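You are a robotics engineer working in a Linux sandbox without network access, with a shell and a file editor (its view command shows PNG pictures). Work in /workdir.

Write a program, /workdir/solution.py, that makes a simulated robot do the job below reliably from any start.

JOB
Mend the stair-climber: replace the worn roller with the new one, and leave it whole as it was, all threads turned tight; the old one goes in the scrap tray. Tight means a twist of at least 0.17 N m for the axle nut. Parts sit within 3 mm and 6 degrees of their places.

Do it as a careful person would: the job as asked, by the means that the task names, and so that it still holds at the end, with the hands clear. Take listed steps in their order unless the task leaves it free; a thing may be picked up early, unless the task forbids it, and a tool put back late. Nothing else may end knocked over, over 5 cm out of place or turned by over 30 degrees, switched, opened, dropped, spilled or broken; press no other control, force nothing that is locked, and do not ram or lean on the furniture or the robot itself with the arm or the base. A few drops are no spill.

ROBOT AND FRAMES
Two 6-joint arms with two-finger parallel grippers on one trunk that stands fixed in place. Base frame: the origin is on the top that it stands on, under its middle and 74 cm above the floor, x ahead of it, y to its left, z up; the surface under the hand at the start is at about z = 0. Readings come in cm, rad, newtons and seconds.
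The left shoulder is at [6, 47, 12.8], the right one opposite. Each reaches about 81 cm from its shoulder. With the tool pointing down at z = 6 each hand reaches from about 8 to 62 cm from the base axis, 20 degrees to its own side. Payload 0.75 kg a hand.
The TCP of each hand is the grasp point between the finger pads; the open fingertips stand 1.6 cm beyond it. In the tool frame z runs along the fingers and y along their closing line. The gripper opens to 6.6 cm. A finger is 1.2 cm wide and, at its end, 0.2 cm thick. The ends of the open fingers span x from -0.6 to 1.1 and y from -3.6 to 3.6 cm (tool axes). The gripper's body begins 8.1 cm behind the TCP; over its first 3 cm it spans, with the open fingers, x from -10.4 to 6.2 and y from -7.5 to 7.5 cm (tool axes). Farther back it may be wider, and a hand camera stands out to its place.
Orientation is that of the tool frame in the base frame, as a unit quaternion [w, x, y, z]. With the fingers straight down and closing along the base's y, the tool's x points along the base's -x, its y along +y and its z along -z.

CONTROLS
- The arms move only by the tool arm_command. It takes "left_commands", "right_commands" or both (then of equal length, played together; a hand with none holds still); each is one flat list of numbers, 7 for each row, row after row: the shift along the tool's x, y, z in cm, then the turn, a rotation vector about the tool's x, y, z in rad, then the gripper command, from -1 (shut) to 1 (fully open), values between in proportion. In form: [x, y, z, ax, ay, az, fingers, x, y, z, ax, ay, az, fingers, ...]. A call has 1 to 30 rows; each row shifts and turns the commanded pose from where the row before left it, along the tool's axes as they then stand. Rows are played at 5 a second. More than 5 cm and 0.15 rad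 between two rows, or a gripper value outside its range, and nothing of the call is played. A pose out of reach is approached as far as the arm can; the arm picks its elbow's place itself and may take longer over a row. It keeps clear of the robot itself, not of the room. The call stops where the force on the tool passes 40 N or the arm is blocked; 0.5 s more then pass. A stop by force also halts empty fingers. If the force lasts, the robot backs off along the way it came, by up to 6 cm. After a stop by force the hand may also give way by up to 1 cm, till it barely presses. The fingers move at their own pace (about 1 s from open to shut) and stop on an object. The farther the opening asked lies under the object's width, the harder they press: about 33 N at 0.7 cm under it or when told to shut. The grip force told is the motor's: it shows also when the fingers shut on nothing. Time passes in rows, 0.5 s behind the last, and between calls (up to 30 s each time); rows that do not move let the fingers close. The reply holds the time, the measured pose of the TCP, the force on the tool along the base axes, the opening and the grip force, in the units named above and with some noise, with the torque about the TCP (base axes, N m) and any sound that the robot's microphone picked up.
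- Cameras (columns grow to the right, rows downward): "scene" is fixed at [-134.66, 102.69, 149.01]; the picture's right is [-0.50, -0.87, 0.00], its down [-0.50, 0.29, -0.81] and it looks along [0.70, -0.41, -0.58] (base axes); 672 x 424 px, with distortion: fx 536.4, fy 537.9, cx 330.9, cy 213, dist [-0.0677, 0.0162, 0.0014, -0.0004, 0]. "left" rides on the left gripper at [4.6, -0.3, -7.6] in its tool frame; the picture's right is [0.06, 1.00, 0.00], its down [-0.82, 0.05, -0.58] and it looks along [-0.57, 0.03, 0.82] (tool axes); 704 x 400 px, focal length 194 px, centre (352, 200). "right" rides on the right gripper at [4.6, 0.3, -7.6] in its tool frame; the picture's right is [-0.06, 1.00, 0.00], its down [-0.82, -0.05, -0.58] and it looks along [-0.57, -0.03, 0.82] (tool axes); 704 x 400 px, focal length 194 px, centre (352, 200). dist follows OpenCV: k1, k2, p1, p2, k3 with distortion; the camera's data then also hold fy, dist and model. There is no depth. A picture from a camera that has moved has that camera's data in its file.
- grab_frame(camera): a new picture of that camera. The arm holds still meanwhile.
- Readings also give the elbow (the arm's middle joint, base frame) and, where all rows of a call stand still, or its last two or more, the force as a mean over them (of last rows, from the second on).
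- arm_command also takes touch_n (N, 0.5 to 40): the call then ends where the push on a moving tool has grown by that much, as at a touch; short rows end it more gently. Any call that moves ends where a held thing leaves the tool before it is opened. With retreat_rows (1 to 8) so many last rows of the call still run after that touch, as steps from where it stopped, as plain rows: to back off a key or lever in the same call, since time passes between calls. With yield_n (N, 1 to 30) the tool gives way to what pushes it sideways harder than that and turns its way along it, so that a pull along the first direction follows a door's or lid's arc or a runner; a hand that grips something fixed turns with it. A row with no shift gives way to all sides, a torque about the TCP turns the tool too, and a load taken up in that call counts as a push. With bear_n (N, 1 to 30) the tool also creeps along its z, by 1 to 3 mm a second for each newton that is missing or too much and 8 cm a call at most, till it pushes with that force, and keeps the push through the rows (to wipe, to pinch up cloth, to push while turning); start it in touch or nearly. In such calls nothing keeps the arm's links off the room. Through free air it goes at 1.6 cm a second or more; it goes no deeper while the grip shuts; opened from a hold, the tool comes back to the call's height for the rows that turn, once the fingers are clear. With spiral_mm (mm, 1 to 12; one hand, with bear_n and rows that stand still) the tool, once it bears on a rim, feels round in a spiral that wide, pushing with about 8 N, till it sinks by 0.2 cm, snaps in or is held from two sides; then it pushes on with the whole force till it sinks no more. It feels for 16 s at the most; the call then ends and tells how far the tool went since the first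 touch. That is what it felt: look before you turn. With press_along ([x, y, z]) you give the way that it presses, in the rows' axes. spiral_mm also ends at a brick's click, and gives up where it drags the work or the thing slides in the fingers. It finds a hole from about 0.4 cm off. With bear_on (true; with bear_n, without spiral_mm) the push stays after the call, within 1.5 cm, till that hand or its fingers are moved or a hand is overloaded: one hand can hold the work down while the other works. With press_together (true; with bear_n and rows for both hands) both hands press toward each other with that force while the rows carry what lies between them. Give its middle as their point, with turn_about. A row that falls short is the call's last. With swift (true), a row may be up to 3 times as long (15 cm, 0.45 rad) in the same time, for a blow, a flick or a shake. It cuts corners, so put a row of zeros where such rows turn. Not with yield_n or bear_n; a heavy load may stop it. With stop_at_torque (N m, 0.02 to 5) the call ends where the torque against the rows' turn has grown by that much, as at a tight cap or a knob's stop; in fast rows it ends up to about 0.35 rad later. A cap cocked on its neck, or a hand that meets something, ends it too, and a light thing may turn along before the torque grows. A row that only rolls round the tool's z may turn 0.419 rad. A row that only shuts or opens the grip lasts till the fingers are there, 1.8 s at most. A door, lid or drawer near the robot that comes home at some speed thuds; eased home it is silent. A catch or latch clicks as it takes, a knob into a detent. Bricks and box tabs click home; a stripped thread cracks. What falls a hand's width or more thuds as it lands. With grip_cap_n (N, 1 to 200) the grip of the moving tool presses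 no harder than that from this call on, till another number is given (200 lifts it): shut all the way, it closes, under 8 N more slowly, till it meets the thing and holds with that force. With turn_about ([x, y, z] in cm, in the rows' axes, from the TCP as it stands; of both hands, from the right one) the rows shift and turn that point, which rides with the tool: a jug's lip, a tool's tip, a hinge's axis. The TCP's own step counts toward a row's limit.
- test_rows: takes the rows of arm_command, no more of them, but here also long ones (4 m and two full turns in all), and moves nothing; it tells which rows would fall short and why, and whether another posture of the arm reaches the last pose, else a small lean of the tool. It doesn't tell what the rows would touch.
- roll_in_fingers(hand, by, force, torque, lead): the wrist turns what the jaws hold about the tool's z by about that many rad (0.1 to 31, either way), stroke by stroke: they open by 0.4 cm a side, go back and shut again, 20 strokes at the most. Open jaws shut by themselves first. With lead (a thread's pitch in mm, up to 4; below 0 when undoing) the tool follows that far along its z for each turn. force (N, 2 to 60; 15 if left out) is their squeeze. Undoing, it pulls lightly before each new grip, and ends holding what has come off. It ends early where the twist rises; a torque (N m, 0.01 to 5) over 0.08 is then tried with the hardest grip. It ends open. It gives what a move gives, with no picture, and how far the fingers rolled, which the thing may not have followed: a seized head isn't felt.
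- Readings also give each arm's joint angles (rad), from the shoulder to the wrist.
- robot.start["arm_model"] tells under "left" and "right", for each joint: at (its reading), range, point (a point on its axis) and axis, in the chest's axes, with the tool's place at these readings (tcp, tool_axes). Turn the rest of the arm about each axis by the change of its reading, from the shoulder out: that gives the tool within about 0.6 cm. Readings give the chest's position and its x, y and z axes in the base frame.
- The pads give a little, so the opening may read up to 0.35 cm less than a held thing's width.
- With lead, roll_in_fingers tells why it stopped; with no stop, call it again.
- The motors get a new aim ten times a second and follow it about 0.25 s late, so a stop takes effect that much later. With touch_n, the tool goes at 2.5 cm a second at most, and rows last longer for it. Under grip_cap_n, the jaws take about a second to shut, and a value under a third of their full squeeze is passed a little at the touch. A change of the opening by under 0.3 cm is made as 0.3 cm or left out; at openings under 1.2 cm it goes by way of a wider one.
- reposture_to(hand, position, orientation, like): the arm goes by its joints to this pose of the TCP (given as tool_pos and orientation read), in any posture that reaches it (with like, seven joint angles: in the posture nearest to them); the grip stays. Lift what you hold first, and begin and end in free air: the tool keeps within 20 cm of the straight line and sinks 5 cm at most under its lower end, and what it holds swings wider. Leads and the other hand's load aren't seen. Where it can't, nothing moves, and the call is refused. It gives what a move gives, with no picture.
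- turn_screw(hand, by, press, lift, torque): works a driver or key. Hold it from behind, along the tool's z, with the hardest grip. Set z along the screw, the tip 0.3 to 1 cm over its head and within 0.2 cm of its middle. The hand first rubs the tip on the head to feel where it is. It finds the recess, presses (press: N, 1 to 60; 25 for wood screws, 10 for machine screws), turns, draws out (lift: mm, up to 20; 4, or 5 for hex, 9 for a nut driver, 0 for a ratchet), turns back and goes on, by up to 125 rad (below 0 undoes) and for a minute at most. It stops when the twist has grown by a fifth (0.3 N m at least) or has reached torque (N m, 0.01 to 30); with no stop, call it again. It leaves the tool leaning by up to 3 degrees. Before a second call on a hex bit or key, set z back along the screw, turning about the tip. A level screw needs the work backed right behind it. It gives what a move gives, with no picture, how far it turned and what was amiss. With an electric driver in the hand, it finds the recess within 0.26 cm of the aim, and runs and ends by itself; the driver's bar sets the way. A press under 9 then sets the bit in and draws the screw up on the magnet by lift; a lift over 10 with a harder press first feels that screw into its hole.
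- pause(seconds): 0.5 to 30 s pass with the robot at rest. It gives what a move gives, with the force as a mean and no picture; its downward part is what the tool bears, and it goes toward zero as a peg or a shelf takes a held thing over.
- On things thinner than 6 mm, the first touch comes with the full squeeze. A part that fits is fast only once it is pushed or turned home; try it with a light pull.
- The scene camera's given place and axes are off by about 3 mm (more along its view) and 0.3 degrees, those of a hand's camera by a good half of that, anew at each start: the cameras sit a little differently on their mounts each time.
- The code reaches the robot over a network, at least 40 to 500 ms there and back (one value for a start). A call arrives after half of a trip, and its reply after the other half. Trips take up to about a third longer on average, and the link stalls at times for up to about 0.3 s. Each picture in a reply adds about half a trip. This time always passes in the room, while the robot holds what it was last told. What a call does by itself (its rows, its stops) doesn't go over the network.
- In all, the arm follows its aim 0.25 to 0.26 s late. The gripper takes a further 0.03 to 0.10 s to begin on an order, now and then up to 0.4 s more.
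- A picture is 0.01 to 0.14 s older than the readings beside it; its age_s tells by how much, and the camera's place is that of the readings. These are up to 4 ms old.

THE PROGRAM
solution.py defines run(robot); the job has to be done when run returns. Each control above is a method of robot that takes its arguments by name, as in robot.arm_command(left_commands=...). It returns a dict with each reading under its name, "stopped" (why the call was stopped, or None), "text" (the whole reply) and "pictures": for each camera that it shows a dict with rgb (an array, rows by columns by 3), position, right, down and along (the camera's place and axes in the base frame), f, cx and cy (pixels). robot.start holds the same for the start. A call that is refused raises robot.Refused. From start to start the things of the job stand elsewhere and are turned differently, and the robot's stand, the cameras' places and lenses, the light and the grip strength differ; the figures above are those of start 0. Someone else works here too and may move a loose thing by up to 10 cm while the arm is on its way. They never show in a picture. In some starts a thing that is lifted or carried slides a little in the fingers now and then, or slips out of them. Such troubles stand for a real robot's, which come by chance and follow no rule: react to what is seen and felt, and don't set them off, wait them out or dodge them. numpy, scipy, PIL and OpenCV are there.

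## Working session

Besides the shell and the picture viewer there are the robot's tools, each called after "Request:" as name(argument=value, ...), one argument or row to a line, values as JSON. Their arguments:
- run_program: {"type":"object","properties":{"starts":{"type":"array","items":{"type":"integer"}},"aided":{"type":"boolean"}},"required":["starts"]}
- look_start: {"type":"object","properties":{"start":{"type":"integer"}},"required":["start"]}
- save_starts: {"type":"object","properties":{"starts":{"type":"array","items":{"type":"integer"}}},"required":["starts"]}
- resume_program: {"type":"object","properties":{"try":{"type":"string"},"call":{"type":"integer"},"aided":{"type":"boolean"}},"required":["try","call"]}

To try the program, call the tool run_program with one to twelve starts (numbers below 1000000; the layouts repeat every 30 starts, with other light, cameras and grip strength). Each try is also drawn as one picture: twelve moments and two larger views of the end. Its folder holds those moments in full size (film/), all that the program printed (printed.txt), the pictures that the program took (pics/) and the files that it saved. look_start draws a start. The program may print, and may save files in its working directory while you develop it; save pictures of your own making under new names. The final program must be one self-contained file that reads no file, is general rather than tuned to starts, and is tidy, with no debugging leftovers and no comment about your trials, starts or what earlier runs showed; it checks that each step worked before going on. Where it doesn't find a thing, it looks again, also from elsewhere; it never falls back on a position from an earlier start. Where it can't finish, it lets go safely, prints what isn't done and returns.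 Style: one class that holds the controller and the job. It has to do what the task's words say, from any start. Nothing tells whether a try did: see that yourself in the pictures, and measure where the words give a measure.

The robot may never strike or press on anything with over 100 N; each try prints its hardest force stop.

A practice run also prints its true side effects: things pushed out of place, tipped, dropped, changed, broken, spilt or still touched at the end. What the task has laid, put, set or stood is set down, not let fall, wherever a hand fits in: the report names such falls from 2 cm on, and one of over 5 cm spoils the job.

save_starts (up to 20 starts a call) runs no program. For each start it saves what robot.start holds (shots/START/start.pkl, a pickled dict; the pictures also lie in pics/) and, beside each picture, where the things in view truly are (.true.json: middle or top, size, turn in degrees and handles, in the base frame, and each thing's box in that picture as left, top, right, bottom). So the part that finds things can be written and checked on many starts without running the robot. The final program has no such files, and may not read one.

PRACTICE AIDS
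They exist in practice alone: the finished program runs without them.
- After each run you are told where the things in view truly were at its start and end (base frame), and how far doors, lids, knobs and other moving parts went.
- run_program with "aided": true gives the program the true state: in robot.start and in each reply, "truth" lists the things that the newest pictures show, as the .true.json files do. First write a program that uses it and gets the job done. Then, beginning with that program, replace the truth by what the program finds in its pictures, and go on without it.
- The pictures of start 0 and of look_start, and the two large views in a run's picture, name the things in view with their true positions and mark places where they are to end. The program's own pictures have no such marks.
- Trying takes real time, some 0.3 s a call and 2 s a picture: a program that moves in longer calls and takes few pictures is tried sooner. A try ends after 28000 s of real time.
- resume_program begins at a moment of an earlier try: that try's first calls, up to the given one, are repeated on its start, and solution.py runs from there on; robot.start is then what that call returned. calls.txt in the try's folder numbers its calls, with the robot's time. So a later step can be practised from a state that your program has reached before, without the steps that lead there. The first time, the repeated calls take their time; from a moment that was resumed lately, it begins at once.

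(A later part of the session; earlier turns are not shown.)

```bash
cd /workdir && sed -n 1,480p dev/main.py
```

```text
"""Mend the stair-climber: swap its worn roller for the new one and build it up again.

The right hand does the work. Its camera matches a model of the climber to the edges in each picture; that
tells where the hand truly is, and from many such sightings the arm's own errors are learnt. Lengths are in
cm, angles in rad and poses are 4 x 4 matrices. A part's own frame lies in the middle of its underside.
"""
from types import SimpleNamespace as Data

import cv2
import numpy as np
from scipy import ndimage
from scipy.spatial.transform import Rotation

JOINTS = [0, 1, 3, 4, 5, 6]                                     # the readings' joints that move
SLACK = np.array([3.0, 15.0, 7.0, 4.0, 4.0, 4.5]) * 1e-3        # how far friction lets each trail its aim
STIFFNESS = np.array([50, 120, 200, 50, 40, 10])                # N m per rad
TIP = 1.6                                                       # from the TCP to the fingertips
OPEN = 6.6
SAFE = 15.0                                                     # height of the TCP that clears the climber
THREAD = 34.5                                                   # a nut's way from tight to free
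TWIST = 0.29                                                    # N m for the nuts, well above the 0.17 asked

# seat: height of the underside on the climber; hold: height of the fingertips over the underside;
# pin: top of what the part slides on; edge: where that pin first fills the part's bore.
PARTS = {
    "cap": Data(seat=9.3, radius=1.4, height=1.8, hold=0.4, pin=10.15, edge=10.15, colour="red"),
    "collar": Data(seat=8.2, radius=1.48, height=1.0, hold=0.25, pin=10.15, edge=10.15, colour="pale"),
    "nut": Data(seat=7.2, radius=1.18, height=1.6, hold=0.6, pin=7.8, edge=7.8, colour="yellow"),
    "plate": Data(seat=6.7, radius=1.66, height=1.5, hold=0.75, pin=10.15, edge=10.15, colour="blue"),
    "spacer": Data(seat=5.7, radius=1.05, height=1.0, hold=0.25, pin=7.8, edge=6.7, colour="brass"),
    "roller": Data(seat=3.7, radius=2.78, height=2.0, hold=0.5, pin=7.8, edge=6.7, colour="orange"),
    "worn": Data(seat=3.7, radius=2.78, height=2.0, hold=0.5, pin=7.8, edge=6.7, colour="grey"),
}
TAKE_OFF = ["cap", "collar", "nut0", "nut1", "nut2", "plate", "spacer", "worn"]
PUT_ON = ["roller", "spacer", "plate", "nut0", "nut1", "nut2", "collar", "cap"]
AXLES = [5.2 * np.array([np.cos(a), np.sin(a)]) for a in np.radians([0, 120, 240])]
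TRAY = Data(length=8.5, width=6.0, height=3.0, floor=0.4)       # half its length and width
CELL = 0.5
TABLE = np.stack(np.meshgrid(np.arange(-8, 52, CELL), np.arange(-56, 42, CELL), [0.0], indexing="ij"), -1)[:, :, 0]
LOOKOUTS = [((20, -9, 26), 1.0), ((19, -22, 26), 0.0), ((15, -18, 26), 3.0), ((15, -2, 22), -0.2),
            ((27, -30, 29), 0.3), ((26, -8, 24), 1.8), ((12, -12, 24), 1.4)]


def frame(position=(0, 0, 0), turn=(0, 0, 0)):
    pose = np.eye(4)
    pose[:3, :3] = Rotation.from_rotvec(turn).as_matrix()
    pose[:3, 3] = position
    return pose


def frame_of(position, axes):
    return frame(position, Rotation.from_matrix(np.transpose(axes)).as_rotvec())


def turn_of(pose):
    return Rotation.from_matrix(pose[:3, :3]).as_rotvec()


def yaw_of(pose):
    return np.arctan2(pose[1, 0], pose[0, 0])


def wrap(angle):
    return (angle + np.pi) % (2 * np.pi) - np.pi


def inv(pose):
    return np.linalg.inv(pose)


def apply(pose, points):
    return np.asarray(points) @ pose[:3, :3].T + pose[:3, 3]


def gap(goal, pose):
    return np.r_[goal[:3, 3] - pose[:3, 3], turn_of(goal @ inv(pose))]


def apart(a, b):
    """Distance seen from above."""
    return np.linalg.norm(np.asarray(a)[..., :2] - np.asarray(b)[..., :2], axis=-1)


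def raised(pose, rise):
    return frame((0, 0, rise)) @ pose


def downward(position, yaw):
    """Tool pose with the fingers down and the camera looking along yaw."""
    return frame(position, (0, 0, yaw)) @ np.diag([-1.0, 1.0, -1.0, 1.0])


def ramp(x, low, high):
    return np.clip((x - low) / (high - low), 0, 1)


def disc(radius):
    steps = np.arange(-int(radius), int(radius) + 1)
    return np.hypot(steps, steps[:, None]) <= radius


def lathe(profile, centre=(0, 0), sides=40):
    a = np.arange(sides) * 2 * np.pi / sides
    return np.vstack([np.c_[centre[0] + r * np.cos(a), centre[1] + r * np.sin(a), np.full(sides, z)]
                      for r, z in profile])


def box(x, y, z):
    return np.array([[a, b, c] for a in x for b in y for c in z], float)


def placed(pose, shapes):
    return [(apply(pose, cloud), colour, solid) for cloud, colour, solid in shapes]


def kind_of(name):
    return name.rstrip("012")


def likeness(colour, rgb):
    """How far each pixel is of that colour, from 0 to 1; None for "any"."""
    r, g, b = rgb[..., 0], rgb[..., 1], rgb[..., 2]
    top = np.maximum(np.maximum(r, g), b) + 8
    warm, gold = (r - g) / top, (g - b) / top
    rules = {
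        "red": lambda: ramp(warm, 0.25, 0.45) * ramp(gold, 0.16, 0.06),
        "ruddy": lambda: ramp(warm, 0.22, 0.38) * ramp(gold, 0.34, 0.24),
        "orange": lambda: ramp(warm, 0.16, 0.28) * ramp(gold, 0.06, 0.16),
        "yellow": lambda: np.maximum(ramp(gold, 0.3, 0.44) * ramp(warm, 0.32, 0.22),
                                     0.7 * ramp(np.minimum(r, g), 244, 252)),
        "brass": lambda: ramp(warm + gold, 0.45, 0.65) * ramp(warm, 0.42, 0.32),
        "pale": lambda: ramp(abs(warm + gold), 0.28, 0.1) * ramp(top, 50, 90),
        "grey": lambda: ramp(abs(warm + gold), 0.33, 0.22) * ramp(top, 252, 235),
        "blue": lambda: ramp(warm + gold, 0.1, -0.15),
        "dark": lambda: ramp(top, 150, 70),
        "wood": lambda: (ramp(gold, 0.08, 0.14) * ramp(gold, 0.38, 0.32) * ramp(warm, 0.26, 0.2) * ramp(top, 70, 90)),
    }
    return rules[colour]() if colour in rules else None


class Mender:
    """The arm's controller, its sight and the job. A step that goes wrong raises RuntimeError."""

    def __init__(self, robot):
        self.robot, self.reading, self.rested = robot, robot.start, True
        self.site = self.worn = self.tray = self.bare = self.walls = self.plate_place = self.held = None
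        self.star = np.eye(4)               # the star has some play on its stand, which is at self.site
        self.mounted = set(TAKE_OFF)
        self.loose = {}                     # poses of the parts on the table
        self.use_arm("left")

    # ---------------------------------------------------------------- kinematics

    def use_arm(self, hand):
        start = self.robot.start
        model = start["arm_model"][hand]
        chest = frame_of(start["chest position"], start["chest axes"])
        axes = np.array(model["axis"])[JOINTS] @ chest[:3, :3].T
        self.hand, self.opening = hand, OPEN
        self.chain = Data(at=np.array(model["at"])[JOINTS], limits=np.array(model["range"])[JOINTS],
                          points=apply(chest, np.array(model["point"])[JOINTS]),
                          axes=axes / np.linalg.norm(axes, axis=1, keepdims=True),
                          tool=chest @ frame_of(model["tcp"], model["tool_axes"]))
        self.errors, self.fix, self.sightings = np.zeros(8), np.eye(4), []
        self.way, self.bias = np.zeros(6), np.zeros(6)
        self.q = self.read_joints(start)
        self.command = self.q.copy()
        picture = start["pictures"][hand]
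        camera = frame_of(picture["position"], [picture[k] for k in ("right", "down", "along")])
        self.given_mount = self.mount = inv(self.forward(self.q)[0]) @ camera

    def forward(self, q):
        """The tool's pose as the robot reckons it, and its Jacobian."""
        chain = self.chain
        turns = Rotation.from_rotvec(chain.axes * (q - chain.at)[:, None]).as_matrix()
        pose, points, axes = np.eye(4), [], []
        for turn, point, axis in zip(turns, chain.points, chain.axes):
            points.append(apply(pose, point))
            axes.append(pose[:3, :3] @ axis)
            step = np.eye(4)
            step[:3, :3], step[:3, 3] = turn, point - turn @ point
            pose = pose @ step
        pose = pose @ chain.tool
        return pose, np.vstack([np.cross(axes, pose[:3, 3] - points).T, np.transpose(axes)])

    def modelled(self, q, errors):
        """The same with six joint offsets and the sag of shoulder and elbow."""
        jacobian = self.forward(q)[1]
        q = q + errors[:6]
        q[1:3] -= errors[6:] * jacobian[2, 1:3] / 35
        return self.forward(q)

    def tool_pose(self, q=None):
        return self.fix @ self.modelled(self.q if q is None else q, self.errors)[0]

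    def solve(self, goal, q):
        """Joint angles for this pose, near q and within the joints' ranges, or None."""
        goal, limits = inv(self.fix) @ goal, self.chain.limits
        for _ in range(25):
            pose, jacobian = self.modelled(q, self.errors)
            step = np.linalg.lstsq(jacobian, gap(goal, pose), rcond=None)[0]
            q = q + step * min(1, 0.4 / max(abs(step).max(), 1e-9))
            if abs(step).max() < 5e-5:
                return q if (q > limits[:, 0] + 0.05).all() and (q < limits[:, 1] - 0.05).all() else None
        return None

    def bearing(self, point):
        """The direction from the shoulder: the yaw at which the wrist is not rolled."""
        x, y, _ = point - self.chain.points[0]
        return np.arctan2(y, x)

    def reaches(self, goal):
        bearing = self.bearing(goal[:3, 3])
        q = self.solve(goal, np.array([bearing, 0, 1.5, 0, 1.5, wrap(bearing - yaw_of(goal) + np.pi)]))
        return q is not None and q[2] > 0.35 and abs(q[5]) < 2.9

    def read_joints(self, reading):
        """The joint angles, made finer by the tool's pose in the same reading."""
        q = np.array(reading[self.hand + "_joint angles"])[JOINTS]
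        pose, jacobian = self.forward(q)
        told = frame(reading[self.hand + "_tool_pos"],
                     Rotation.from_quat(np.roll(reading[self.hand + "_orientation"], -1)).as_rotvec())
        weight = 1 / np.array([0.012] * 3 + [8e-4] * 3)
        rows = np.vstack([np.eye(6) / 8e-4, jacobian * weight[:, None]])
        return q + np.linalg.lstsq(rows, np.r_[np.zeros(6), gap(told, pose) * weight], rcond=None)[0]

    # -------------------------------------------------------------------- motion

    def width(self):
        return self.reading[self.hand + "_width"]

    def row(self, shift=(0, 0, 0), turn=(0, 0, 0)):
        return [float(v) for v in (*shift, *turn, 2 * self.opening / OPEN - 1)]

    def send(self, rows, **options):
        """Plays rows. A stop is a trouble unless an option asked for it."""
        self.rested = not any(rows[-1][:6])
        for k in range(0, len(rows), 30):
            self.reading = self.robot.arm_command(**{self.hand + "_commands": sum(rows[k:k + 30], [])}, **options)
            self.q = self.read_joints(self.reading)
            if self.reading["stopped"]:
                self.command, self.way = self.q + self.bias, np.zeros(6)
                if options:
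                    return
                raise RuntimeError(self.reading["stopped"])

    def play(self, commands=(), rest=1):
        """Leads the arm's aim through these joint angles."""
        rows, last = [], self.forward(self.command)[0]
        for command in commands:
            pose = self.forward(command)[0]
            step = inv(last) @ pose
            turn = turn_of(step)
            count = int(max(np.linalg.norm(step[:3, 3]) / 4.8, np.linalg.norm(turn) / 0.145)) + 1
            rows += [self.row(apply(frame(turn=-turn * k / count), step[:3, 3] / count), turn / count)
                     for k in range(count)]
            last, self.command = pose, command
        self.send(rows + [self.row()] * rest)

    def jaws(self, opening):
        self.opening = min(opening, OPEN)
        self.play(rest=2)

    def roll(self, angle, **options):
        """Turns the wrist alone to this angle."""
        turn = angle - self.command[5]
        count = int(abs(turn) / 0.41) + 1
        self.command = np.r_[self.command[:5], angle]
        self.send([self.row(turn=(0, 0, turn / count))] * count, **options)

    def route(self, q, goal, pace):
        """Joint angles along the straight way to a pose, turning whichever way round the wrist allows."""
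        start = self.tool_pose(q)
        shift, turn = np.split(gap(goal, start), 2)
        angle = np.linalg.norm(turn)
        for turn in [turn, turn * (1 - 2 * np.pi / angle)] if angle > 1 else [turn]:
            count = int(max(np.linalg.norm(shift) / pace, np.linalg.norm(turn) / 0.135)) + 1
            path = [q]
            for share in np.r_[np.arange(1, count), count - 0.2, count] / count:
                pose = frame(turn=turn * share) @ start
                pose[:3, 3] = start[:3, 3] + shift * share
                path.append(self.solve(pose, path[-1]))
                if path[-1] is None:
                    break
            else:
                return path[1:]
        raise RuntimeError("a pose is out of reach")

    def move(self, *goals, pace=3.0, rest=1, free=True):
        """Goes through these poses, with each joint's aim ahead of it by its friction."""
        path = [self.q]
        for goal in goals:
            path += self.route(path[-1], goal, pace)
        commands, lead, turning, moved = [], self.command - self.q, self.q.copy(), np.zeros(6, bool)
        for q in path[1:]:
            going = abs(q - turning) > 0.003
            self.way[going] = np.sign(q - turning)[going]
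            turning[going], moved = q[going], moved | going
            lead = np.where(going, self.bias + self.way * SLACK, lead)
            commands.append(q + lead)
        self.play(commands, rest)
        if np.linalg.norm(gap(goals[-1], self.tool_pose()) * [1, 1, 1, 15, 15, 15]) > 3:
            self.relax()
            raise RuntimeError("the hand has not followed")
        if free:
            self.bias[moved] += 0.5 * (self.command - self.q - self.way * SLACK - self.bias)[moved]

    def rise(self, height=SAFE, pace=3.0):
        here = self.tool_pose()
        if here[2, 3] < height - 0.6:
            self.move(raised(here, height - here[2, 3]), pace=pace, rest=0, free=False)

    def travel(self, goal):
        """Goes up, across above the climber and down."""
        self.rise()
        self.fix = np.eye(4)
        above = [raised(goal, SAFE - goal[2, 3])] if goal[2, 3] < SAFE - 0.5 else []
        self.move(*above, goal, rest=2)

    def glide(self, goal):
        """Comes down on a pose in short steps, each of which makes up for the miss of the last."""
        if self.tool_pose()[2, 3] > goal[2, 3] + 1.4:
            self.move(raised(goal, 0.9), pace=0.6, rest=0)
        for _ in range(8):
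            left = self.tool_pose()[2, 3] - goal[2, 3]
            if left < 0.1:
                return
            q = self.solve(raised(goal, max(left - 0.5, 0.35 * left)), self.q)
            if q is None or self.command[1] - self.q[1] - self.bias[1] > 2.2 * SLACK[1]:
                break
            self.play([self.command + 0.6 * (q - self.q), self.command + q - self.q], rest=0)
        if left > 0.25:
            raise RuntimeError("the hand does not get down")

    def offset(self, goal):
        """The fingertips' way to the goal, outward, sideways and up, and what each joint does to it."""
        pose, tip = self.tool_pose(), np.array([0, 0, TIP])
        jacobian = self.forward(self.q)[1]
        jacobian = jacobian[:3] + np.cross(jacobian[3:].T, pose[:3, :3] @ tip).T
        side = jacobian[:, 0] / np.linalg.norm(jacobian[:, 0])
        axes = np.array([np.cross(side, (0, 0, 1)), side, (0, 0, 1)])
        return axes @ (apply(goal, tip) - apply(pose, tip)), axes @ jacobian

    def settle(self, goal, within):
        """Nudges the fingertips over the goal with the wrist, which leaves their height alone."""
        for _ in range(7):
            miss, jacobian = self.offset(goal)
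            if np.hypot(*miss[:2]) < within:
                return
            step = np.zeros(6)
            for axis, joint in ((0, 4), (1, 3)):
                if abs(miss[axis]) > 0.6 * within:
                    step[joint] = 0.8 * miss[axis] / jacobian[axis, joint]
            way = np.where(step, np.sign(step), self.way)
            step += 0.5 * (way - self.way) * SLACK
            self.way = way
            self.play([self.command + step])

    def heave(self, rise):
        """Raises or lowers the hand by the shoulder alone, which is straight; tells how far it went."""
        command, before = self.command.copy(), self.tool_pose()[2, 3]
        self.way[1] = -np.sign(rise)
        command[1] = self.q[1] + self.bias[1] + self.way[1] * SLACK[1] + rise / self.forward(self.q)[1][2, 1]
        self.play([(self.command + command) / 2, command], rest=2)
        return self.tool_pose()[2, 3] - before

    def lift(self, rise):
        """Raises the hand a little, pulling with a few newtons at most."""
        goal = self.tool_pose()[2, 3] + rise
        self.heave(rise)
        for _ in range(4):
            left = goal - self.tool_pose()[2, 3]
            if left < 0.1:
                return
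            self.play([self.command + np.eye(6)[1] * left / self.forward(self.q)[1][2, 1]], rest=2)

    def touch_down(self, most):
        """Lowers the hand till what it holds rests on something; tells whether it did."""
        floor = self.tool_pose()[2, 3] - most
        while self.tool_pose()[2, 3] > floor:
            if self.heave(-0.35) > -0.12 and self.heave(-0.5) > -0.15:
                return True
        return False

    def relax(self):
        """Takes all push out of the arm, so that it stays put when the fingers let go."""
        self.way = np.zeros(6)
        self.play([self.q + self.bias], rest=0)

    def push(self, force):
        """What to add to the aim for a downward force."""
        return -force * self.forward(self.q)[1][2] / 100 / STIFFNESS

    # --------------------------------------------------------------------- sight

    def snap(self):
        if not self.rested:
            self.play()
        picture = self.robot.grab_frame(camera=self.hand)["pictures"][self.hand]
        view = Data(image=picture["rgb"].astype(np.float32), f=picture["f"], q=self.q, width=self.width(),
                    centre=np.array([picture["cx"], picture["cy"]]) - 0.5, camera=self.tool_pose() @ self.mount)
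        self.mask_fingers(view)
        return view

    @staticmethod
    def project(view, points):
        return points[..., :2] / np.maximum(points[..., 2:], 0.3) * view.f + view.centre

    def sample(self, view, picture, points):
        """The picture's values at these points of the room, and which of them are in sight."""
        points = apply(inv(view.camera), points)
        u, v = np.moveaxis(np.round(np.clip(self.project(view, points), -9, 9999)).astype(int), -1, 0)
        rows, columns = view.mask.shape
        seen = (points[..., 2] > 1) & (u >= 0) & (u < columns) & (v >= 0) & (v < rows)
        u, v = u * seen, v * seen
        return picture[v, u], seen & (view.mask[v, u] == 0)

    def cover(self, view, mask, points, rim):
        pixels = np.round(np.clip(self.project(view, points), -3000, 3000) * 8).astype(np.int32)
        hull = cv2.convexHull(pixels)
        cv2.fillConvexPoly(mask, hull, 1, shift=3)
        cv2.polylines(mask, [hull], True, 1, rim, shift=3)

    def hide(self, view, shapes, pose):
        for cloud, _, solid in shapes:
            if solid:
                self.cover(view, view.mask, apply(inv(view.camera) @ pose, cloud), 5)

    def mask_fingers(self, view):
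        view.mask = np.zeros(view.image.shape[:2], np.uint8)
        blade = [(0.75, 0.13, 1.89), (0.75, 0.23, 1.89), (-0.29, 0.13, 1.89), (-1.6, 0.1, -5.7),
                 (1.85, 1.65, -2.9), (1.5, 0.1, -5.7), (1.0, 3.0, -5.7)]
        root = [(1.75, 1.5, -2.4), (2.0, 4.5, -2.6), (1.0, 7.0, -4.0), (-1.0, 7.0, -6.0), (-1.6, 0.1, -6.0)]
        for side in (-1, 1):
            for piece in (blade, root):
                points = (np.array(piece) + (0, view.width / 2, 0)) * (1, side, 1)
                self.cover(view, view.mask, apply(inv(self.mount), points), 4)

    def outline(self, view, points):
        """Evenly spaced points on a convex body's outline, and the outward directions there."""
        pixels = self.project(view, points)
        hull = cv2.convexHull(pixels.astype(np.float32), returnPoints=False)[:, 0]
        hull = np.r_[hull, hull[0]]
        sides = np.diff(pixels[hull], axis=0)
        lengths = np.maximum(np.hypot(*sides.T), 1e-6)
        ends = np.r_[0, np.cumsum(lengths)]
        count = int(np.clip(ends[-1] / 2.5, 8, 400))
        along = (np.arange(count) + 0.5) * ends[-1] / count
        k = np.searchsorted(ends, along) - 1
        share, a, b = (along - ends[k]) / lengths[k], points[hull[k]], points[hull[k + 1]]
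        share = share * a[:, 2] / (share * a[:, 2] + (1 - share) * b[:, 2])
        return a + share[:, None] * (b - a), (sides / lengths[:, None])[k][:, ::-1] * (1, -1)

    def visible(self, view, shapes, pose):
        """The pieces of these shapes' outlines that nothing hides."""
        mask, eye, found = view.mask.copy(), inv(pose)[:3, 3], []
        rows, columns = mask.shape
        depth = [(-round(cloud[:, 2].min(), 2), apart(cloud.mean(0), eye)) for cloud, _, _ in shapes]
        for k in sorted(range(len(shapes)), key=depth.__getitem__):
            cloud, colour, solid = shapes[k]
            points = apply(pose, cloud)
            if points[:, 2].min() < 1:
                continue
            if colour:
                samples, normals = self.outline(view, points)
                u, v = np.round(self.project(view, samples)).astype(int).T
                seen = (u > 2) & (u < columns - 3) & (v > 2) & (v < rows - 3)
                seen[seen] = mask[v[seen], u[seen]] == 0
                if seen.any():
                    found.append((colour, samples[seen], normals[seen], np.full(seen.sum(), k)))
            if solid:
                self.cover(view, mask, points, 3)
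        return found

    @staticmethod
    def find_edges(view, pixels, normals, colour, reach):
        """How far out from each pixel the colour ends ("-colour": begins), and how clearly."""
        steps = np.arange(-reach - 2, reach + 2.01, 0.5)
        strip = 0
        for side in (-0.8, 0, 0.8):
```

```bash
cd /workdir && sed -n 480,920p dev/main.py
```

```text
        for side in (-0.8, 0, 0.8):
            grid = (pixels + side * normals[:, ::-1] * (1, -1))[:, None] + steps[None, :, None] * normals[:, None]
            strip = strip + cv2.remap(view.image, grid.astype(np.float32), None, cv2.INTER_LINEAR,
                                      borderMode=cv2.BORDER_REPLICATE) / 3
        slope, steps = np.linalg.norm(strip[:, 2:] - strip[:, :-2], axis=-1), steps[1:-1]
        response = np.minimum(slope / (0.25 * strip.mean(-1)[:, 1:-1] + 12), 1.5)
        alike = likeness(colour.lstrip("-"), strip)
        if alike is not None:
            alike = np.pad(-alike if colour[0] == "-" else alike, ((0, 0), (2, 2)), "edge")
            response *= np.clip(alike[:, :-6] - alike[:, 6:], 0, 1)
        response *= np.exp(-0.5 * (steps / (reach + 1)) ** 2)
        response[:, :3] = response[:, -3:] = 0
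        each, peak = np.arange(len(pixels)), response.argmax(1)
        strength = response[each, peak]
        window = np.clip(peak[:, None] + np.arange(-2, 3), 0, len(steps) - 1)
        peak = window[each, slope[each[:, None], window].argmax(1)]
        window = np.clip(peak[:, None] + np.arange(-2, 3), 0, len(steps) - 1)
        mass = slope[each[:, None], window]
        mass = np.maximum(mass - 0.4 * mass.max(1, keepdims=True), 0) + 1e-6
        return (mass * steps[window]).sum(1) / mass.sum(1), ramp(strength, 0.1, 0.5)

    def fit(self, view, shapes, prior, spread, reaches=(6, 4, 2, 2), riders=()):
        """Moves the shapes from the prior pose till their outlines lie on the picture's edges.

        spread is how far the prior may be off along and about its axes. Riders move along, but may also
        shift a little in the plane. The result's share is how much of the outline was found.
        """
        prior = inv(view.camera) @ prior
        pose, shift = prior, np.eye(4)
        stiffness = np.diag(1 / np.array([*spread, 0.04, 0.04, 0.012]) ** 2)
        for reach in reaches:
            found = self.visible(view, shapes + placed(shift, riders), pose)
            if not found:
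                return Data(pose=view.camera @ pose, shift=shift, share=0.0, count=0)
            edges = [self.find_edges(view, self.project(view, s), n, colour, reach) for colour, s, n, _ in found]
            offsets, strength = (np.concatenate([e[k] for e in edges]) for k in (0, 1))
            samples, normals, owner = (np.concatenate([f[k] for f in found]) for k in (1, 2, 3))
            hits = self.project(view, samples) + normals * offsets[:, None]
            own, rides = apply(inv(pose), samples), owner >= len(shapes)
            for k in range(6):
                points = apply(pose, own)
                miss = ((hits - self.project(view, points)) * normals).sum(1)
                slope = np.c_[normals, -(normals * points[:, :2]).sum(1) / points[:, 2]] * view.f / points[:, 2:]
                slope = slope @ pose[:3, :3]
                jacobian = np.c_[slope, np.cross(own, slope)]
                jacobian = np.c_[jacobian, jacobian[:, [0, 1, 5]] * rides[:, None]]
                weight = strength / (1 + (miss / max(0.7, reach * 0.6 ** k)) ** 2) ** 2
                drift = inv(prior) @ pose
                drift = np.r_[drift[:3, 3], turn_of(drift), shift[:2, 3], yaw_of(shift)]
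                step = np.linalg.solve((jacobian.T * weight) @ jacobian + stiffness,
                                       (jacobian.T * weight) @ miss - stiffness @ drift)
                nudge = frame((*step[6:8], 0), (0, 0, step[8]))
                pose, shift, own[rides] = pose @ frame(step[:3], step[3:6]), nudge @ shift, apply(nudge, own[rides])
        good = (abs(miss) < 1.0) & (strength > 0.2)
        return Data(pose=view.camera @ pose, shift=shift, share=good.mean(), count=int(good.sum()))

    def calibrate_mount(self, view):
        """Finds how the camera truly sits from the edges of the fingers."""
        lines = (((0.75, 0.23, 1.894), (1.531, 1.34, -1.5), 24), ((-0.288, 0.13, 1.894), (0.75, 0.13, 1.894), 7),
                 ((-1.302, 0.13, -4.0), (-0.288, 0.13, 1.894), 40))

        def drawn(x):
            mount = frame(x[:3]) @ self.given_mount @ frame(turn=x[3:])
            pixels, normals = [], []
            for side in (-1, 1):
                for a, b, count in lines:
                    points = (np.linspace(a, b, count + 4)[2:-2] + (0, view.width / 2, 0)) * (1, side, 1)
                    line = self.project(view, apply(inv(mount), points))
                    along = (line[-1] - line[0]) / np.linalg.norm(line[-1] - line[0])
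                    pixels.append(line)
                    normals.append(np.tile(side * along[::-1] * (1, -1), (count, 1)))
            return mount, np.vstack(pixels), np.vstack(normals)

        x, stiffness = np.zeros(6), np.diag(1 / np.array([0.17] * 3 + [0.003] * 3) ** 2)
        for reach in (14, 14, 10, 6, 3, 3, 2):
            _, pixels, normals = drawn(x)
            miss, strength = self.find_edges(view, pixels, normals, "dark", reach)
            weight = 2 * strength / (1 + (miss * 3 / reach) ** 2) ** 2
            jacobian = np.array([((drawn(x + d * 1e-3)[1] - pixels) * normals).sum(1) / 1e-3 for d in np.eye(6)]).T
            x = x + np.linalg.solve((jacobian.T * weight) @ jacobian + stiffness,
                                    (jacobian.T * weight) @ miss - stiffness @ x)
        self.mount = drawn(x)[0]
        view.camera = self.tool_pose() @ self.mount
        self.mask_fingers(view)
        return weight.mean() > 0.6

    # -------------------------------------------------------------------- shapes
    # A shape is a convex cloud of points, the colour of its outline (None: not looked for) and whether it
    # hides what is behind it.

    @staticmethod
    def shapes(name):
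        kind = kind_of(name)
        if kind == "tray":
            corners = box((1 - TRAY.length, TRAY.length - 1), (1 - TRAY.width, TRAY.width - 1), (0,))
            return [(np.vstack([lathe([(0.7, 0), (1, TRAY.height - 0.2)], c, 12) for c in corners]), "ruddy", True)]
        if kind in ("roller", "worn"):
            tyre = lathe([(2.59, 0), (2.78, 0.47), (2.78, 1.53), (2.59, 2.0)])
            bore = (lathe([(0.63, 2.0)]), "any", False)
            if kind == "worn":
                return [(tyre, "any", True), bore]
            return [(tyre, "orange", True), (lathe([(1.93, 1.9)]), "-orange", False), bore]
        if kind == "nut":
            return [(lathe([(1.18, 0.3), (1.18, 1.55), (1.13, 1.6)]), "yellow", True),
                    (lathe([(0.31, 1.6)], sides=20), "-yellow", False)]
        if kind == "cap":
            return [(lathe([(1.4, 0), (1.4, 1.43), (1.03, 1.7), (0.3, 1.8)]), "ruddy", True)]
        if kind in ("collar", "spacer"):
            part = PARTS[kind]
            return [(lathe([(part.radius, 0), (part.radius, 1.0)]), part.colour, True),
                    (lathe([(0.68, 1.0)]), "any", False)]
        arms = [np.vstack([lathe([(1.31, 0), (1.31, 0.5)], centre) for centre in (axle, (0, 0))]) for axle in AXLES]
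        return [(lathe([(1.95, 0.02), (1.95, 0.5)]), None, True), (lathe([(1.66, 0.5), (1.66, 1.5)]), "any", True),
                (lathe([(0.68, 1.5)]), "any", False), *((arm, "blue", True) for arm in arms)]

    def seat(self, name):
        """A part's place in the frame of the climber's stand."""
        kind = kind_of(name)
        if kind in ("cap", "collar"):
            return frame((0, 0, PARTS[kind].seat))
        centre = (0, 0) if kind == "plate" else AXLES[self.worn if kind == name else int(name[-1])]
        return self.star @ frame((*centre, PARTS[kind].seat))

    def climber(self):
        """The shapes of the stand, and of the star with what is on it now."""
        stand = [(box((-5.43, 5.43), (-5.43, 5.43), (0, 0.68)), "blue", True)]
        star = [(lathe([(1.2, 3.6), (1.2, 6.7)]), "any", True)]
        if "cap" not in self.mounted:
            foot = 9.21 if "collar" in self.mounted else 8.21 if "plate" in self.mounted else 6.71
            stand.append((lathe([(0.58, foot), (0.58, 10.0), (0.43, 10.15)]), "any", True))
        names = sorted(self.mounted)
        for k, axle in enumerate(AXLES):
            star.append((np.vstack([lathe([(1.3, 3.0), (1.3, 3.55)], c) for c in (axle, (0, 0))]), "any", True))
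            if k != self.worn:
                names += [f"roller{k}", f"spacer{k}"]
            elif not self.mounted & {"worn", "roller"}:
                star += [(lathe([(0.93, 3.6), (0.93, 3.7)], axle), "-blue", True),
                         (lathe([(0.6, 3.71), (0.6, 6.6)], axle), "any", True)]
            elif "spacer" not in self.mounted:
                star.append((lathe([(0.6, 5.71), (0.6, 6.6)], axle), "any", True))
            if f"nut{k}" not in self.mounted:
                foot = 7.21 if "plate" in self.mounted else 6.71
                star.append((lathe([(0.3, foot), (0.3, 7.72), (0.22, 7.8)], axle), "any", True))
        star = placed(self.star, star)
        for name in names:
            shapes = placed(self.seat(name), self.shapes(name))
            if kind_of(name) in ("plate", "collar", "spacer"):      # these have play of their own
                shapes = [(cloud, None, solid) for cloud, _, solid in shapes]
            (stand if name == "cap" else star).extend(shapes)
        return stand, star

    # ------------------------------------------------------------ finding things

    def sight(self, view, reaches=(6, 4, 2, 2), learn=False, guess=None):
        """Corrects the hand's pose by where the climber is seen; tells whether it was."""
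        stand, star = self.climber()
        fit = self.fit(view, stand, self.site if guess is None else guess, [1, 1, 1, 0.1, 0.1, 0.1], reaches, star)
        if fit.share < 0.45 or fit.count < 70:
            return False
        camera = inv(fit.pose) @ view.camera
        if learn and fit.count > 150:
            self.sightings.append((view.q, camera @ inv(self.mount)))
            self.learn_errors()
        view.camera, self.star = self.site @ camera, fit.shift @ self.star
        self.fix = view.camera @ inv(self.mount) @ inv(self.modelled(view.q, self.errors)[0])
        return True

    def learn_errors(self):
        """Fits the arm's errors and the climber's place to all sightings."""
        spread = np.r_[[0.05] * 6, 0.02, 0.02, 3, 3, 0.1]

        def misses(x):
            site = self.site @ frame((*x[8:10], 0), (0, 0, x[10]))
            gaps = [gap(site @ seen, self.modelled(q, x[:8])[0]) for q, seen in self.sightings]
            return np.r_[(np.array(gaps) / ([0.08] * 3 + [0.005] * 3)).ravel(), x / spread], site

        x = np.r_[self.errors, 0, 0, 0]
        for _ in range(2):
            miss = misses(x)[0]
            jacobian = np.array([(misses(x + d * 1e-4)[0] - miss) / 1e-4 for d in np.eye(11)]).T
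            x -= np.linalg.lstsq(jacobian, miss, rcond=None)[0]
        self.errors, self.site = x[:8], misses(x)[1]

    def find_climber(self, view):
        """Tries each red spot as the cap, with the nuts and rollers at every turn around it."""
        alike = {c: cv2.blur(likeness(c, view.image), (3, 3)) for c in ("red", "yellow", "orange", "blue")}
        red = ((alike["red"] > 0.5) & (view.mask == 0)).astype(np.uint8)
        _, _, sizes, centres = cv2.connectedComponentsWithStats(red)
        corners = box((-4.6, 4.6), (-4.6, 4.6), (0.68,))
        nuts = [lathe([(0.7, 8.8)], axle, 6) for axle in AXLES]
        tyres = [lathe([(2.4, 5.6)], axle, 12) for axle in AXLES]

        def share(colour, points):
            values, seen = self.sample(view, alike[colour], points)
            return (values * seen).mean()

        guesses, eye = [], view.camera[:3, 3]
        for size, centre in zip(sizes[1:, 4], centres[1:]):
            ray = view.camera[:3, :3] @ (*(centre - view.centre) / view.f, 1)
            depth = (10.4 - eye[2]) / min(ray[2], -0.05)
            if not 0.3 < size / (np.pi * (1.4 * view.f / depth) ** 2) < 3:
                continue
            for yaw in np.radians(np.arange(-180, 180, 6)):
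                site = frame((eye + depth * ray) * (1, 1, 0), (0, 0, yaw))
                orange = [share("orange", apply(site, tyre)) for tyre in tyres]
                score = (sum(share("yellow", apply(site, nut)) for nut in nuts) + sum(orange) - 2 * min(orange)
                         + share("blue", apply(site, corners)))
                guesses.append((score, site, int(np.argmin(orange))))
        best = None
        for score, site, self.worn in sorted(guesses, key=lambda guess: -guess[0])[:8]:
            fit = self.fit(view, sum(self.climber(), []), site, [1, 1, 1, 0.1, 0.1, 0.1], (8, 5, 3, 2))
            if score > 1.5 and fit.share > 0.55 and (best is None or fit.count > best[0].count):
                best = fit, site, self.worn
        if best is None:
            return False
        fit, self.site, self.worn = best
        self.sightings = []
        return self.sight(view, (3, 2), learn=True, guess=fit.pose)

    def votes(self, views, colour, height):
        """For each cell of the table, how many views see it, and how many of them in this colour."""
        sightings = hits = 0
        for view in views:
            alike, seen = self.sample(view, cv2.blur(likeness(colour, view.image), (3, 3)), TABLE + (0, 0, height))
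            seen &= apart(TABLE, view.camera[:3, 3]) < 1.6 * view.camera[2, 3]
            sightings, hits = sightings + seen, hits + (seen & (alike > 0.5))
        return sightings, hits

    def map_table(self, views):
        sightings, hits = self.votes(views, "wood", 0)
        self.bare = ndimage.binary_opening(hits > 0.25 * sightings, disc(3))

    def raise_walls(self):
        """Takes what is not bare table to rise as steeply as the leaflet, which faces the robot."""
        small = (apart(TABLE, self.site[:3, 3]) < 9.5) | (apart(TABLE, (0, 0)) < 7) | self.on_tray(TABLE, 1.5)
        blocked = ~ndimage.binary_closing(np.pad(self.bare | small, 3), disc(3))[3:-3, 3:-3]
        behind = np.cumsum(blocked & (TABLE[..., 0] > self.site[0, 3] + 8), axis=0)
        depth = np.maximum(ndimage.distance_transform_edt(blocked), ndimage.maximum_filter1d(behind, 11)) * CELL
        cells = np.dstack([TABLE[..., :2], 2.7 * depth])
        mast = [lathe([(r, z)], (-0.15 * z, 0), 16) for r, z in ((5, 4), (3.3, 10), (1.7, 14), (1.7, 19), (1.7, 40))]
        self.walls = np.vstack([cells[::2, ::2][((depth > 0) & (depth < 11))[::2, ::2]], *mast])

    def on_tray(self, points, margin):
        points = abs(apply(inv(self.tray), points))
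        return (points[..., 0] < TRAY.length + margin) & (points[..., 1] < TRAY.width + margin)

    def find_tray(self, views):
        sightings, hits = self.votes(views, "red", 1.5)
        patches, count = ndimage.label(ndimage.binary_opening(hits > 0.4 * sightings, disc(2)))
        for k in range(1, count + 1):
            cells = TABLE[patches == k]
            centre, sides, turn = cv2.minAreaRect(cells[:, :2].astype(np.float32))
            if max(sides) < 12 or min(sides) < 8:
                continue
            guess = frame((*centre, 0), (0, 0, np.radians(turn + 90 * (sides[1] > sides[0]))))
            fits = [self.fit_tray(view, guess) for view in views]
            fit = max(fits, key=lambda fit: fit.count * (fit.share > 0.5))
            if fit.share > 0.5 and fit.count > 40:
                self.tray = fit.pose
                return True
        return False

    def fit_tray(self, view, guess):
        return self.fit(view, self.shapes("tray"), guess, [2, 2, 0.15, 0.005, 0.005, 0.2], (16, 10, 6, 3, 2))

    def fit_loose(self, view, name, guess):
        """Fits a part that lies about there; the share is 0 where it does not lie at that height."""
        fit = self.fit(view, self.shapes(name), guess, [1, 1, 0.12, 0.01, 0.01, 0.15], (12, 8, 4, 2, 2))
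        fit.share *= fit.count >= 12 and abs(fit.pose[2, 3] - guess[2, 3]) < 0.5
        fit.pose = frame(fit.pose[:3, 3], (0, 0, yaw_of(fit.pose)))
        return fit

    def search(self, view, name):
        """Looks for a part all over the table and the tray; gives the poses of what fits, the clearest first."""
        part = PARTS[kind_of(name)]
        self.hide(view, sum(self.climber(), []), self.site)
        cells = np.dstack([cv2.resize(TABLE[..., k], None, fx=2, fy=2) for k in range(3)])
        cells[..., 2] = TRAY.floor * self.on_tray(cells, 0)
        alike, seen = self.sample(view, likeness(part.colour, view.image), cells + (0, 0, 0.8 * part.height))
        steps = np.arange(-20, 21) * CELL / 2
        radii = np.hypot(steps, steps[:, None])
        inner = (radii > 0.7 * part.radius) & (radii < 0.95 * part.radius)
        outer = (radii > 1.2 * part.radius + 0.3) & (radii < 1.2 * part.radius + 1)
        score = cv2.filter2D((alike * seen).astype(np.float32), -1, inner / inner.sum() - outer / outer.sum())
        peaks = (score == ndimage.maximum_filter(score, 9)) & (score > 0.35)
        open_ground = self.bare | self.on_tray(TABLE, 1) | (apart(TABLE, self.site[:3, 3]) < 9)
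        others = [pose[:3, 3] for other, pose in self.loose.items() if other != name]
        yaw, found = yaw_of(self.loose.get(name, np.eye(4))), []
        for point, clearness in zip(cells[peaks], score[peaks]):
            around = abs(apart(TABLE, point) - part.radius - 1.5) < CELL
            if open_ground[around].mean() < 0.75 or any(apart(point, other) < 1.5 for other in others):
                continue
            turns = (0, 0.35, -0.35, 0.7, -0.7, 1.05) if name == "plate" else (0,)
            fit = max((self.fit_loose(view, name, frame(point, (0, 0, yaw + turn))) for turn in turns),
                      key=lambda fit: fit.share)
            if fit.share > 0.65:
                found.append((clearness * fit.share, fit.pose))
        return [pose for _, pose in sorted(found, key=lambda hit: -hit[0])]

    def locate(self, name):
        """Looks for a loose part from above where it last was, and then from all around."""
        last = self.loose.get(name)
        near = [] if last is None else [(last[:3, 3] + (0, 0, 18), turn) for turn in (0, 2.2, -2.2)]
        poses = [downward(point, self.bearing(point) + turn) for point, turn in near]
        poses += [downward(*lookout) for lookout in LOOKOUTS]
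        self.jaws(OPEN)
        for pose in poses:
            if self.reaches(pose) and self.room(pose, OPEN, self.walls) > 2:
                self.travel(pose)
                found = self.search(self.snap(), name)
                if found:
                    self.loose[name] = found[0]
                    return
        raise RuntimeError(f"the {name} is not to be seen")

    def on_pin(self, name):
        """Looks whether a part sits on its pin; tells how high over its seat, or None."""
        part = PARTS[kind_of(name)]
        self.mounted.discard(name)
        self.jaws(OPEN)
        self.travel(raised(self.grasp(name, self.site @ self.seat(name), self.seat_yaw(name)), 5))
        view = self.snap()
        self.sight(view)
        seat = self.site @ self.seat(name)
        fit = max((self.fit(view, self.shapes(name), raised(seat, height), [0.08, 0.08, 0.3, 0.08, 0.08, 0.05])
                   for height in np.arange(0, part.pin - part.seat + 0.3, 0.4)), key=lambda fit: fit.share)
        miss = (inv(seat) @ fit.pose)[:3, 3]
        if fit.share < 0.55 or np.hypot(*miss[:2]) > 0.4:
            return None
        self.mounted.add(name)
        return max(miss[2], 0)

    def look(self, learn=False):
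        """Looks at the held part and at the climber beyond it."""
        view = self.snap()
        if self.held:
            self.look_in_hand(view)
        if not self.sight(view, learn=learn) and not self.sight(view, (12, 8, 4, 2, 2)):
            raise RuntimeError("the climber does not look as it should")
        return view

    def look_in_hand(self, view):
        shapes, tool = self.shapes(self.held.name), view.camera @ inv(self.mount)
        prior = tool @ self.held.pose
        fit = self.fit(view, shapes, prior, [0.3, 0.3, 0.1, 0.02, 0.02, 0.05])
        if fit.share < 0.75 or np.linalg.norm(gap(fit.pose, prior)[:3]) > 0.2:
            again = self.fit(view, shapes, prior, [0.5, 0.3, 0.4, 0.1, 0.1, 0.1], (14, 10, 6, 4, 2, 2))
            between = abs((inv(tool) @ again.pose)[1, 2:]) < (0.06, 0.15)
            fit = again if again.share > fit.share + 0.08 and between.all() else fit
        if fit.share < 0.4 or not self.gripping():
            raise RuntimeError(f"the {self.held.name} is not in the fingers as it was")
        self.held.pose = inv(tool) @ fit.pose
        self.hide(view, shapes, fit.pose)

    def gripping(self):
        return abs(self.width() + 0.1 - 2 * PARTS[kind_of(self.held.name)].radius) < 0.35

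    def is_seated(self, view, name):
        seat = self.site @ self.seat(name)
        fit = self.fit(view, self.shapes(name), seat, [0.2, 0.2, 0.3, 0.03, 0.03, 0.03])
        miss = inv(seat) @ fit.pose
        return fit.share > 0.45 and np.linalg.norm(miss[:3, 3]) < 0.28 and miss[2, 2] > np.cos(0.1)

    # ---------------------------------------------------------------------- room

    @staticmethod
    def room(pose, opening, obstacles):
        """The hand's least distance from obstacles, each given by a point on its top."""
        fingers = [(x, side * (opening / 2 + y), z) for side in (-1, 1) for x, y, z in
                   ((0.2, 0.2, 1.7), (0.2, 0.6, 0.3), (1.2, 0.9, -1), (-1, 0.9, -1), (1.8, 1.4, -2.8),
                    (-1.6, 1.4, -2.8), (2.2, 2, -4.5), (-2.2, 2, -4.5), (2.3, 2.2, -6.5), (-2.3, 2.2, -6.5))]
        body = [box((-2, 0, 2), np.linspace(-7.5, 7.5, 9), (-8.1,)), box((4, 6.2), (-1, 1), (-7.3,)),
                box(np.linspace(-10.4, -4, 5), (-2.8, -1, 1, 2.8), (-8.5,))]
        near = obstacles[apart(obstacles, pose[:3, 3]) < 18]
        between = apply(pose, np.vstack([fingers, *body]))[:, None] - near
        between[..., 2] = np.maximum(between[..., 2], 0)
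        return np.sqrt((between ** 2).sum(-1).min(initial=100))

    def obstacles(self, but=None):
        x, y = TRAY.length, TRAY.width
        rim = np.vstack([box(np.linspace(-x, x, 18), (-y, y), (TRAY.height,)),
                         box((-x, x), np.linspace(-y, y, 13), (TRAY.height,))])
        shapes = placed(self.site, sum(self.climber(), []))
        for name, pose in self.loose.items():
            shapes += placed(pose, self.shapes(name)) if name != but else []
        return np.vstack([self.walls + (0, 0, 3), apply(self.tray, rim), *(cloud[::3] for cloud, _, _ in shapes)])

    def choose_yaw(self, point, opening, obstacles, wish=None):
        """The yaw nearest the wish with room for the hand at this point, and that room."""
        wish = self.bearing(point) if wish is None else wish
        choices = []
        for turn in np.radians(np.arange(-180, 180, 15)):
            if abs(wrap(wish + turn - self.bearing(point))) < 2.7:
                room = self.room(downward(point, wish + turn), opening, obstacles)
                choices.append((min(room, 2.5) - 0.1 * abs(turn), wish + turn, room))
        return max(choices)[1:]

    def choose_place(self, name):
        """A bare place on the table near the climber for setting a part down, and the hand's yaw there."""
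        def size(other):
            return 6.5 if other == "plate" else PARTS[kind_of(other)].radius

        part = PARTS[kind_of(name)]
        taken = [(pose[:3, 3], size(other)) for other, pose in self.loose.items() if other != name]
        if name != "plate" and "plate" in self.mounted and self.plate_place is not None:
            taken.append((self.plate_place, size("plate")))
        free = ndimage.distance_transform_edt(self.bare & ~self.on_tray(TABLE, 0)) * CELL
        reach, away = apart(TABLE, self.chain.points[0]), apart(TABLE, self.site[:3, 3])
        margin = np.min([free - size(name) - 1.5, away - size(name) - 10.5, reach - 19, 52 - reach,
                         TABLE[..., 0] - size(name) + 1,
                         *(apart(TABLE, point) - radius - size(name) - 2.3 for point, radius in taken)], axis=0)
        cost = (away + 0.5 * np.maximum(TABLE[..., 1] - self.site[1, 3], 0) - 3 * np.minimum(margin, 1.5)
                + np.maximum(TABLE[..., 0] - self.site[0, 3] - 2, 0))
        obstacles = self.obstacles(but=name)
        for point in TABLE[margin > 0][np.argsort(cost[margin > 0])][:900:3]:
            grip = point + (0, 0, part.hold + TIP)
            yaw, room = self.choose_yaw(grip, 2 * part.radius + 1.5, obstacles)
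            if room > 1.8 and self.reaches(downward(grip, yaw)):
                return point, yaw
        raise RuntimeError(f"there is no room for the {name}")

    def stroke_range(self, point):
        """The longest range of the wrist in which the hand can turn at this point."""
        angles = np.arange(-2.85, 2.9, 0.15)
        clear = [self.room(downward(point, self.bearing(point) - a), 3.4, self.walls) > 1.8 for a in angles]
        runs, count = ndimage.label(clear)
        if not count:
            raise RuntimeError("there is no room to turn the nut")
        best = angles[runs == 1 + np.argmax(np.bincount(runs)[1:])]
        return best[0], best[-1]

    # -------------------------------------------------------------------- survey

    def survey(self):
        """Finds the climber, learns the arm's errors around it and maps the table."""
        self.move(downward((24, 47, 26), 0))
        self.use_arm("right")
        for lookout in LOOKOUTS:
            self.travel(downward(*lookout))
            view = self.snap()
            if self.calibrate_mount(view) and self.find_climber(view):
```

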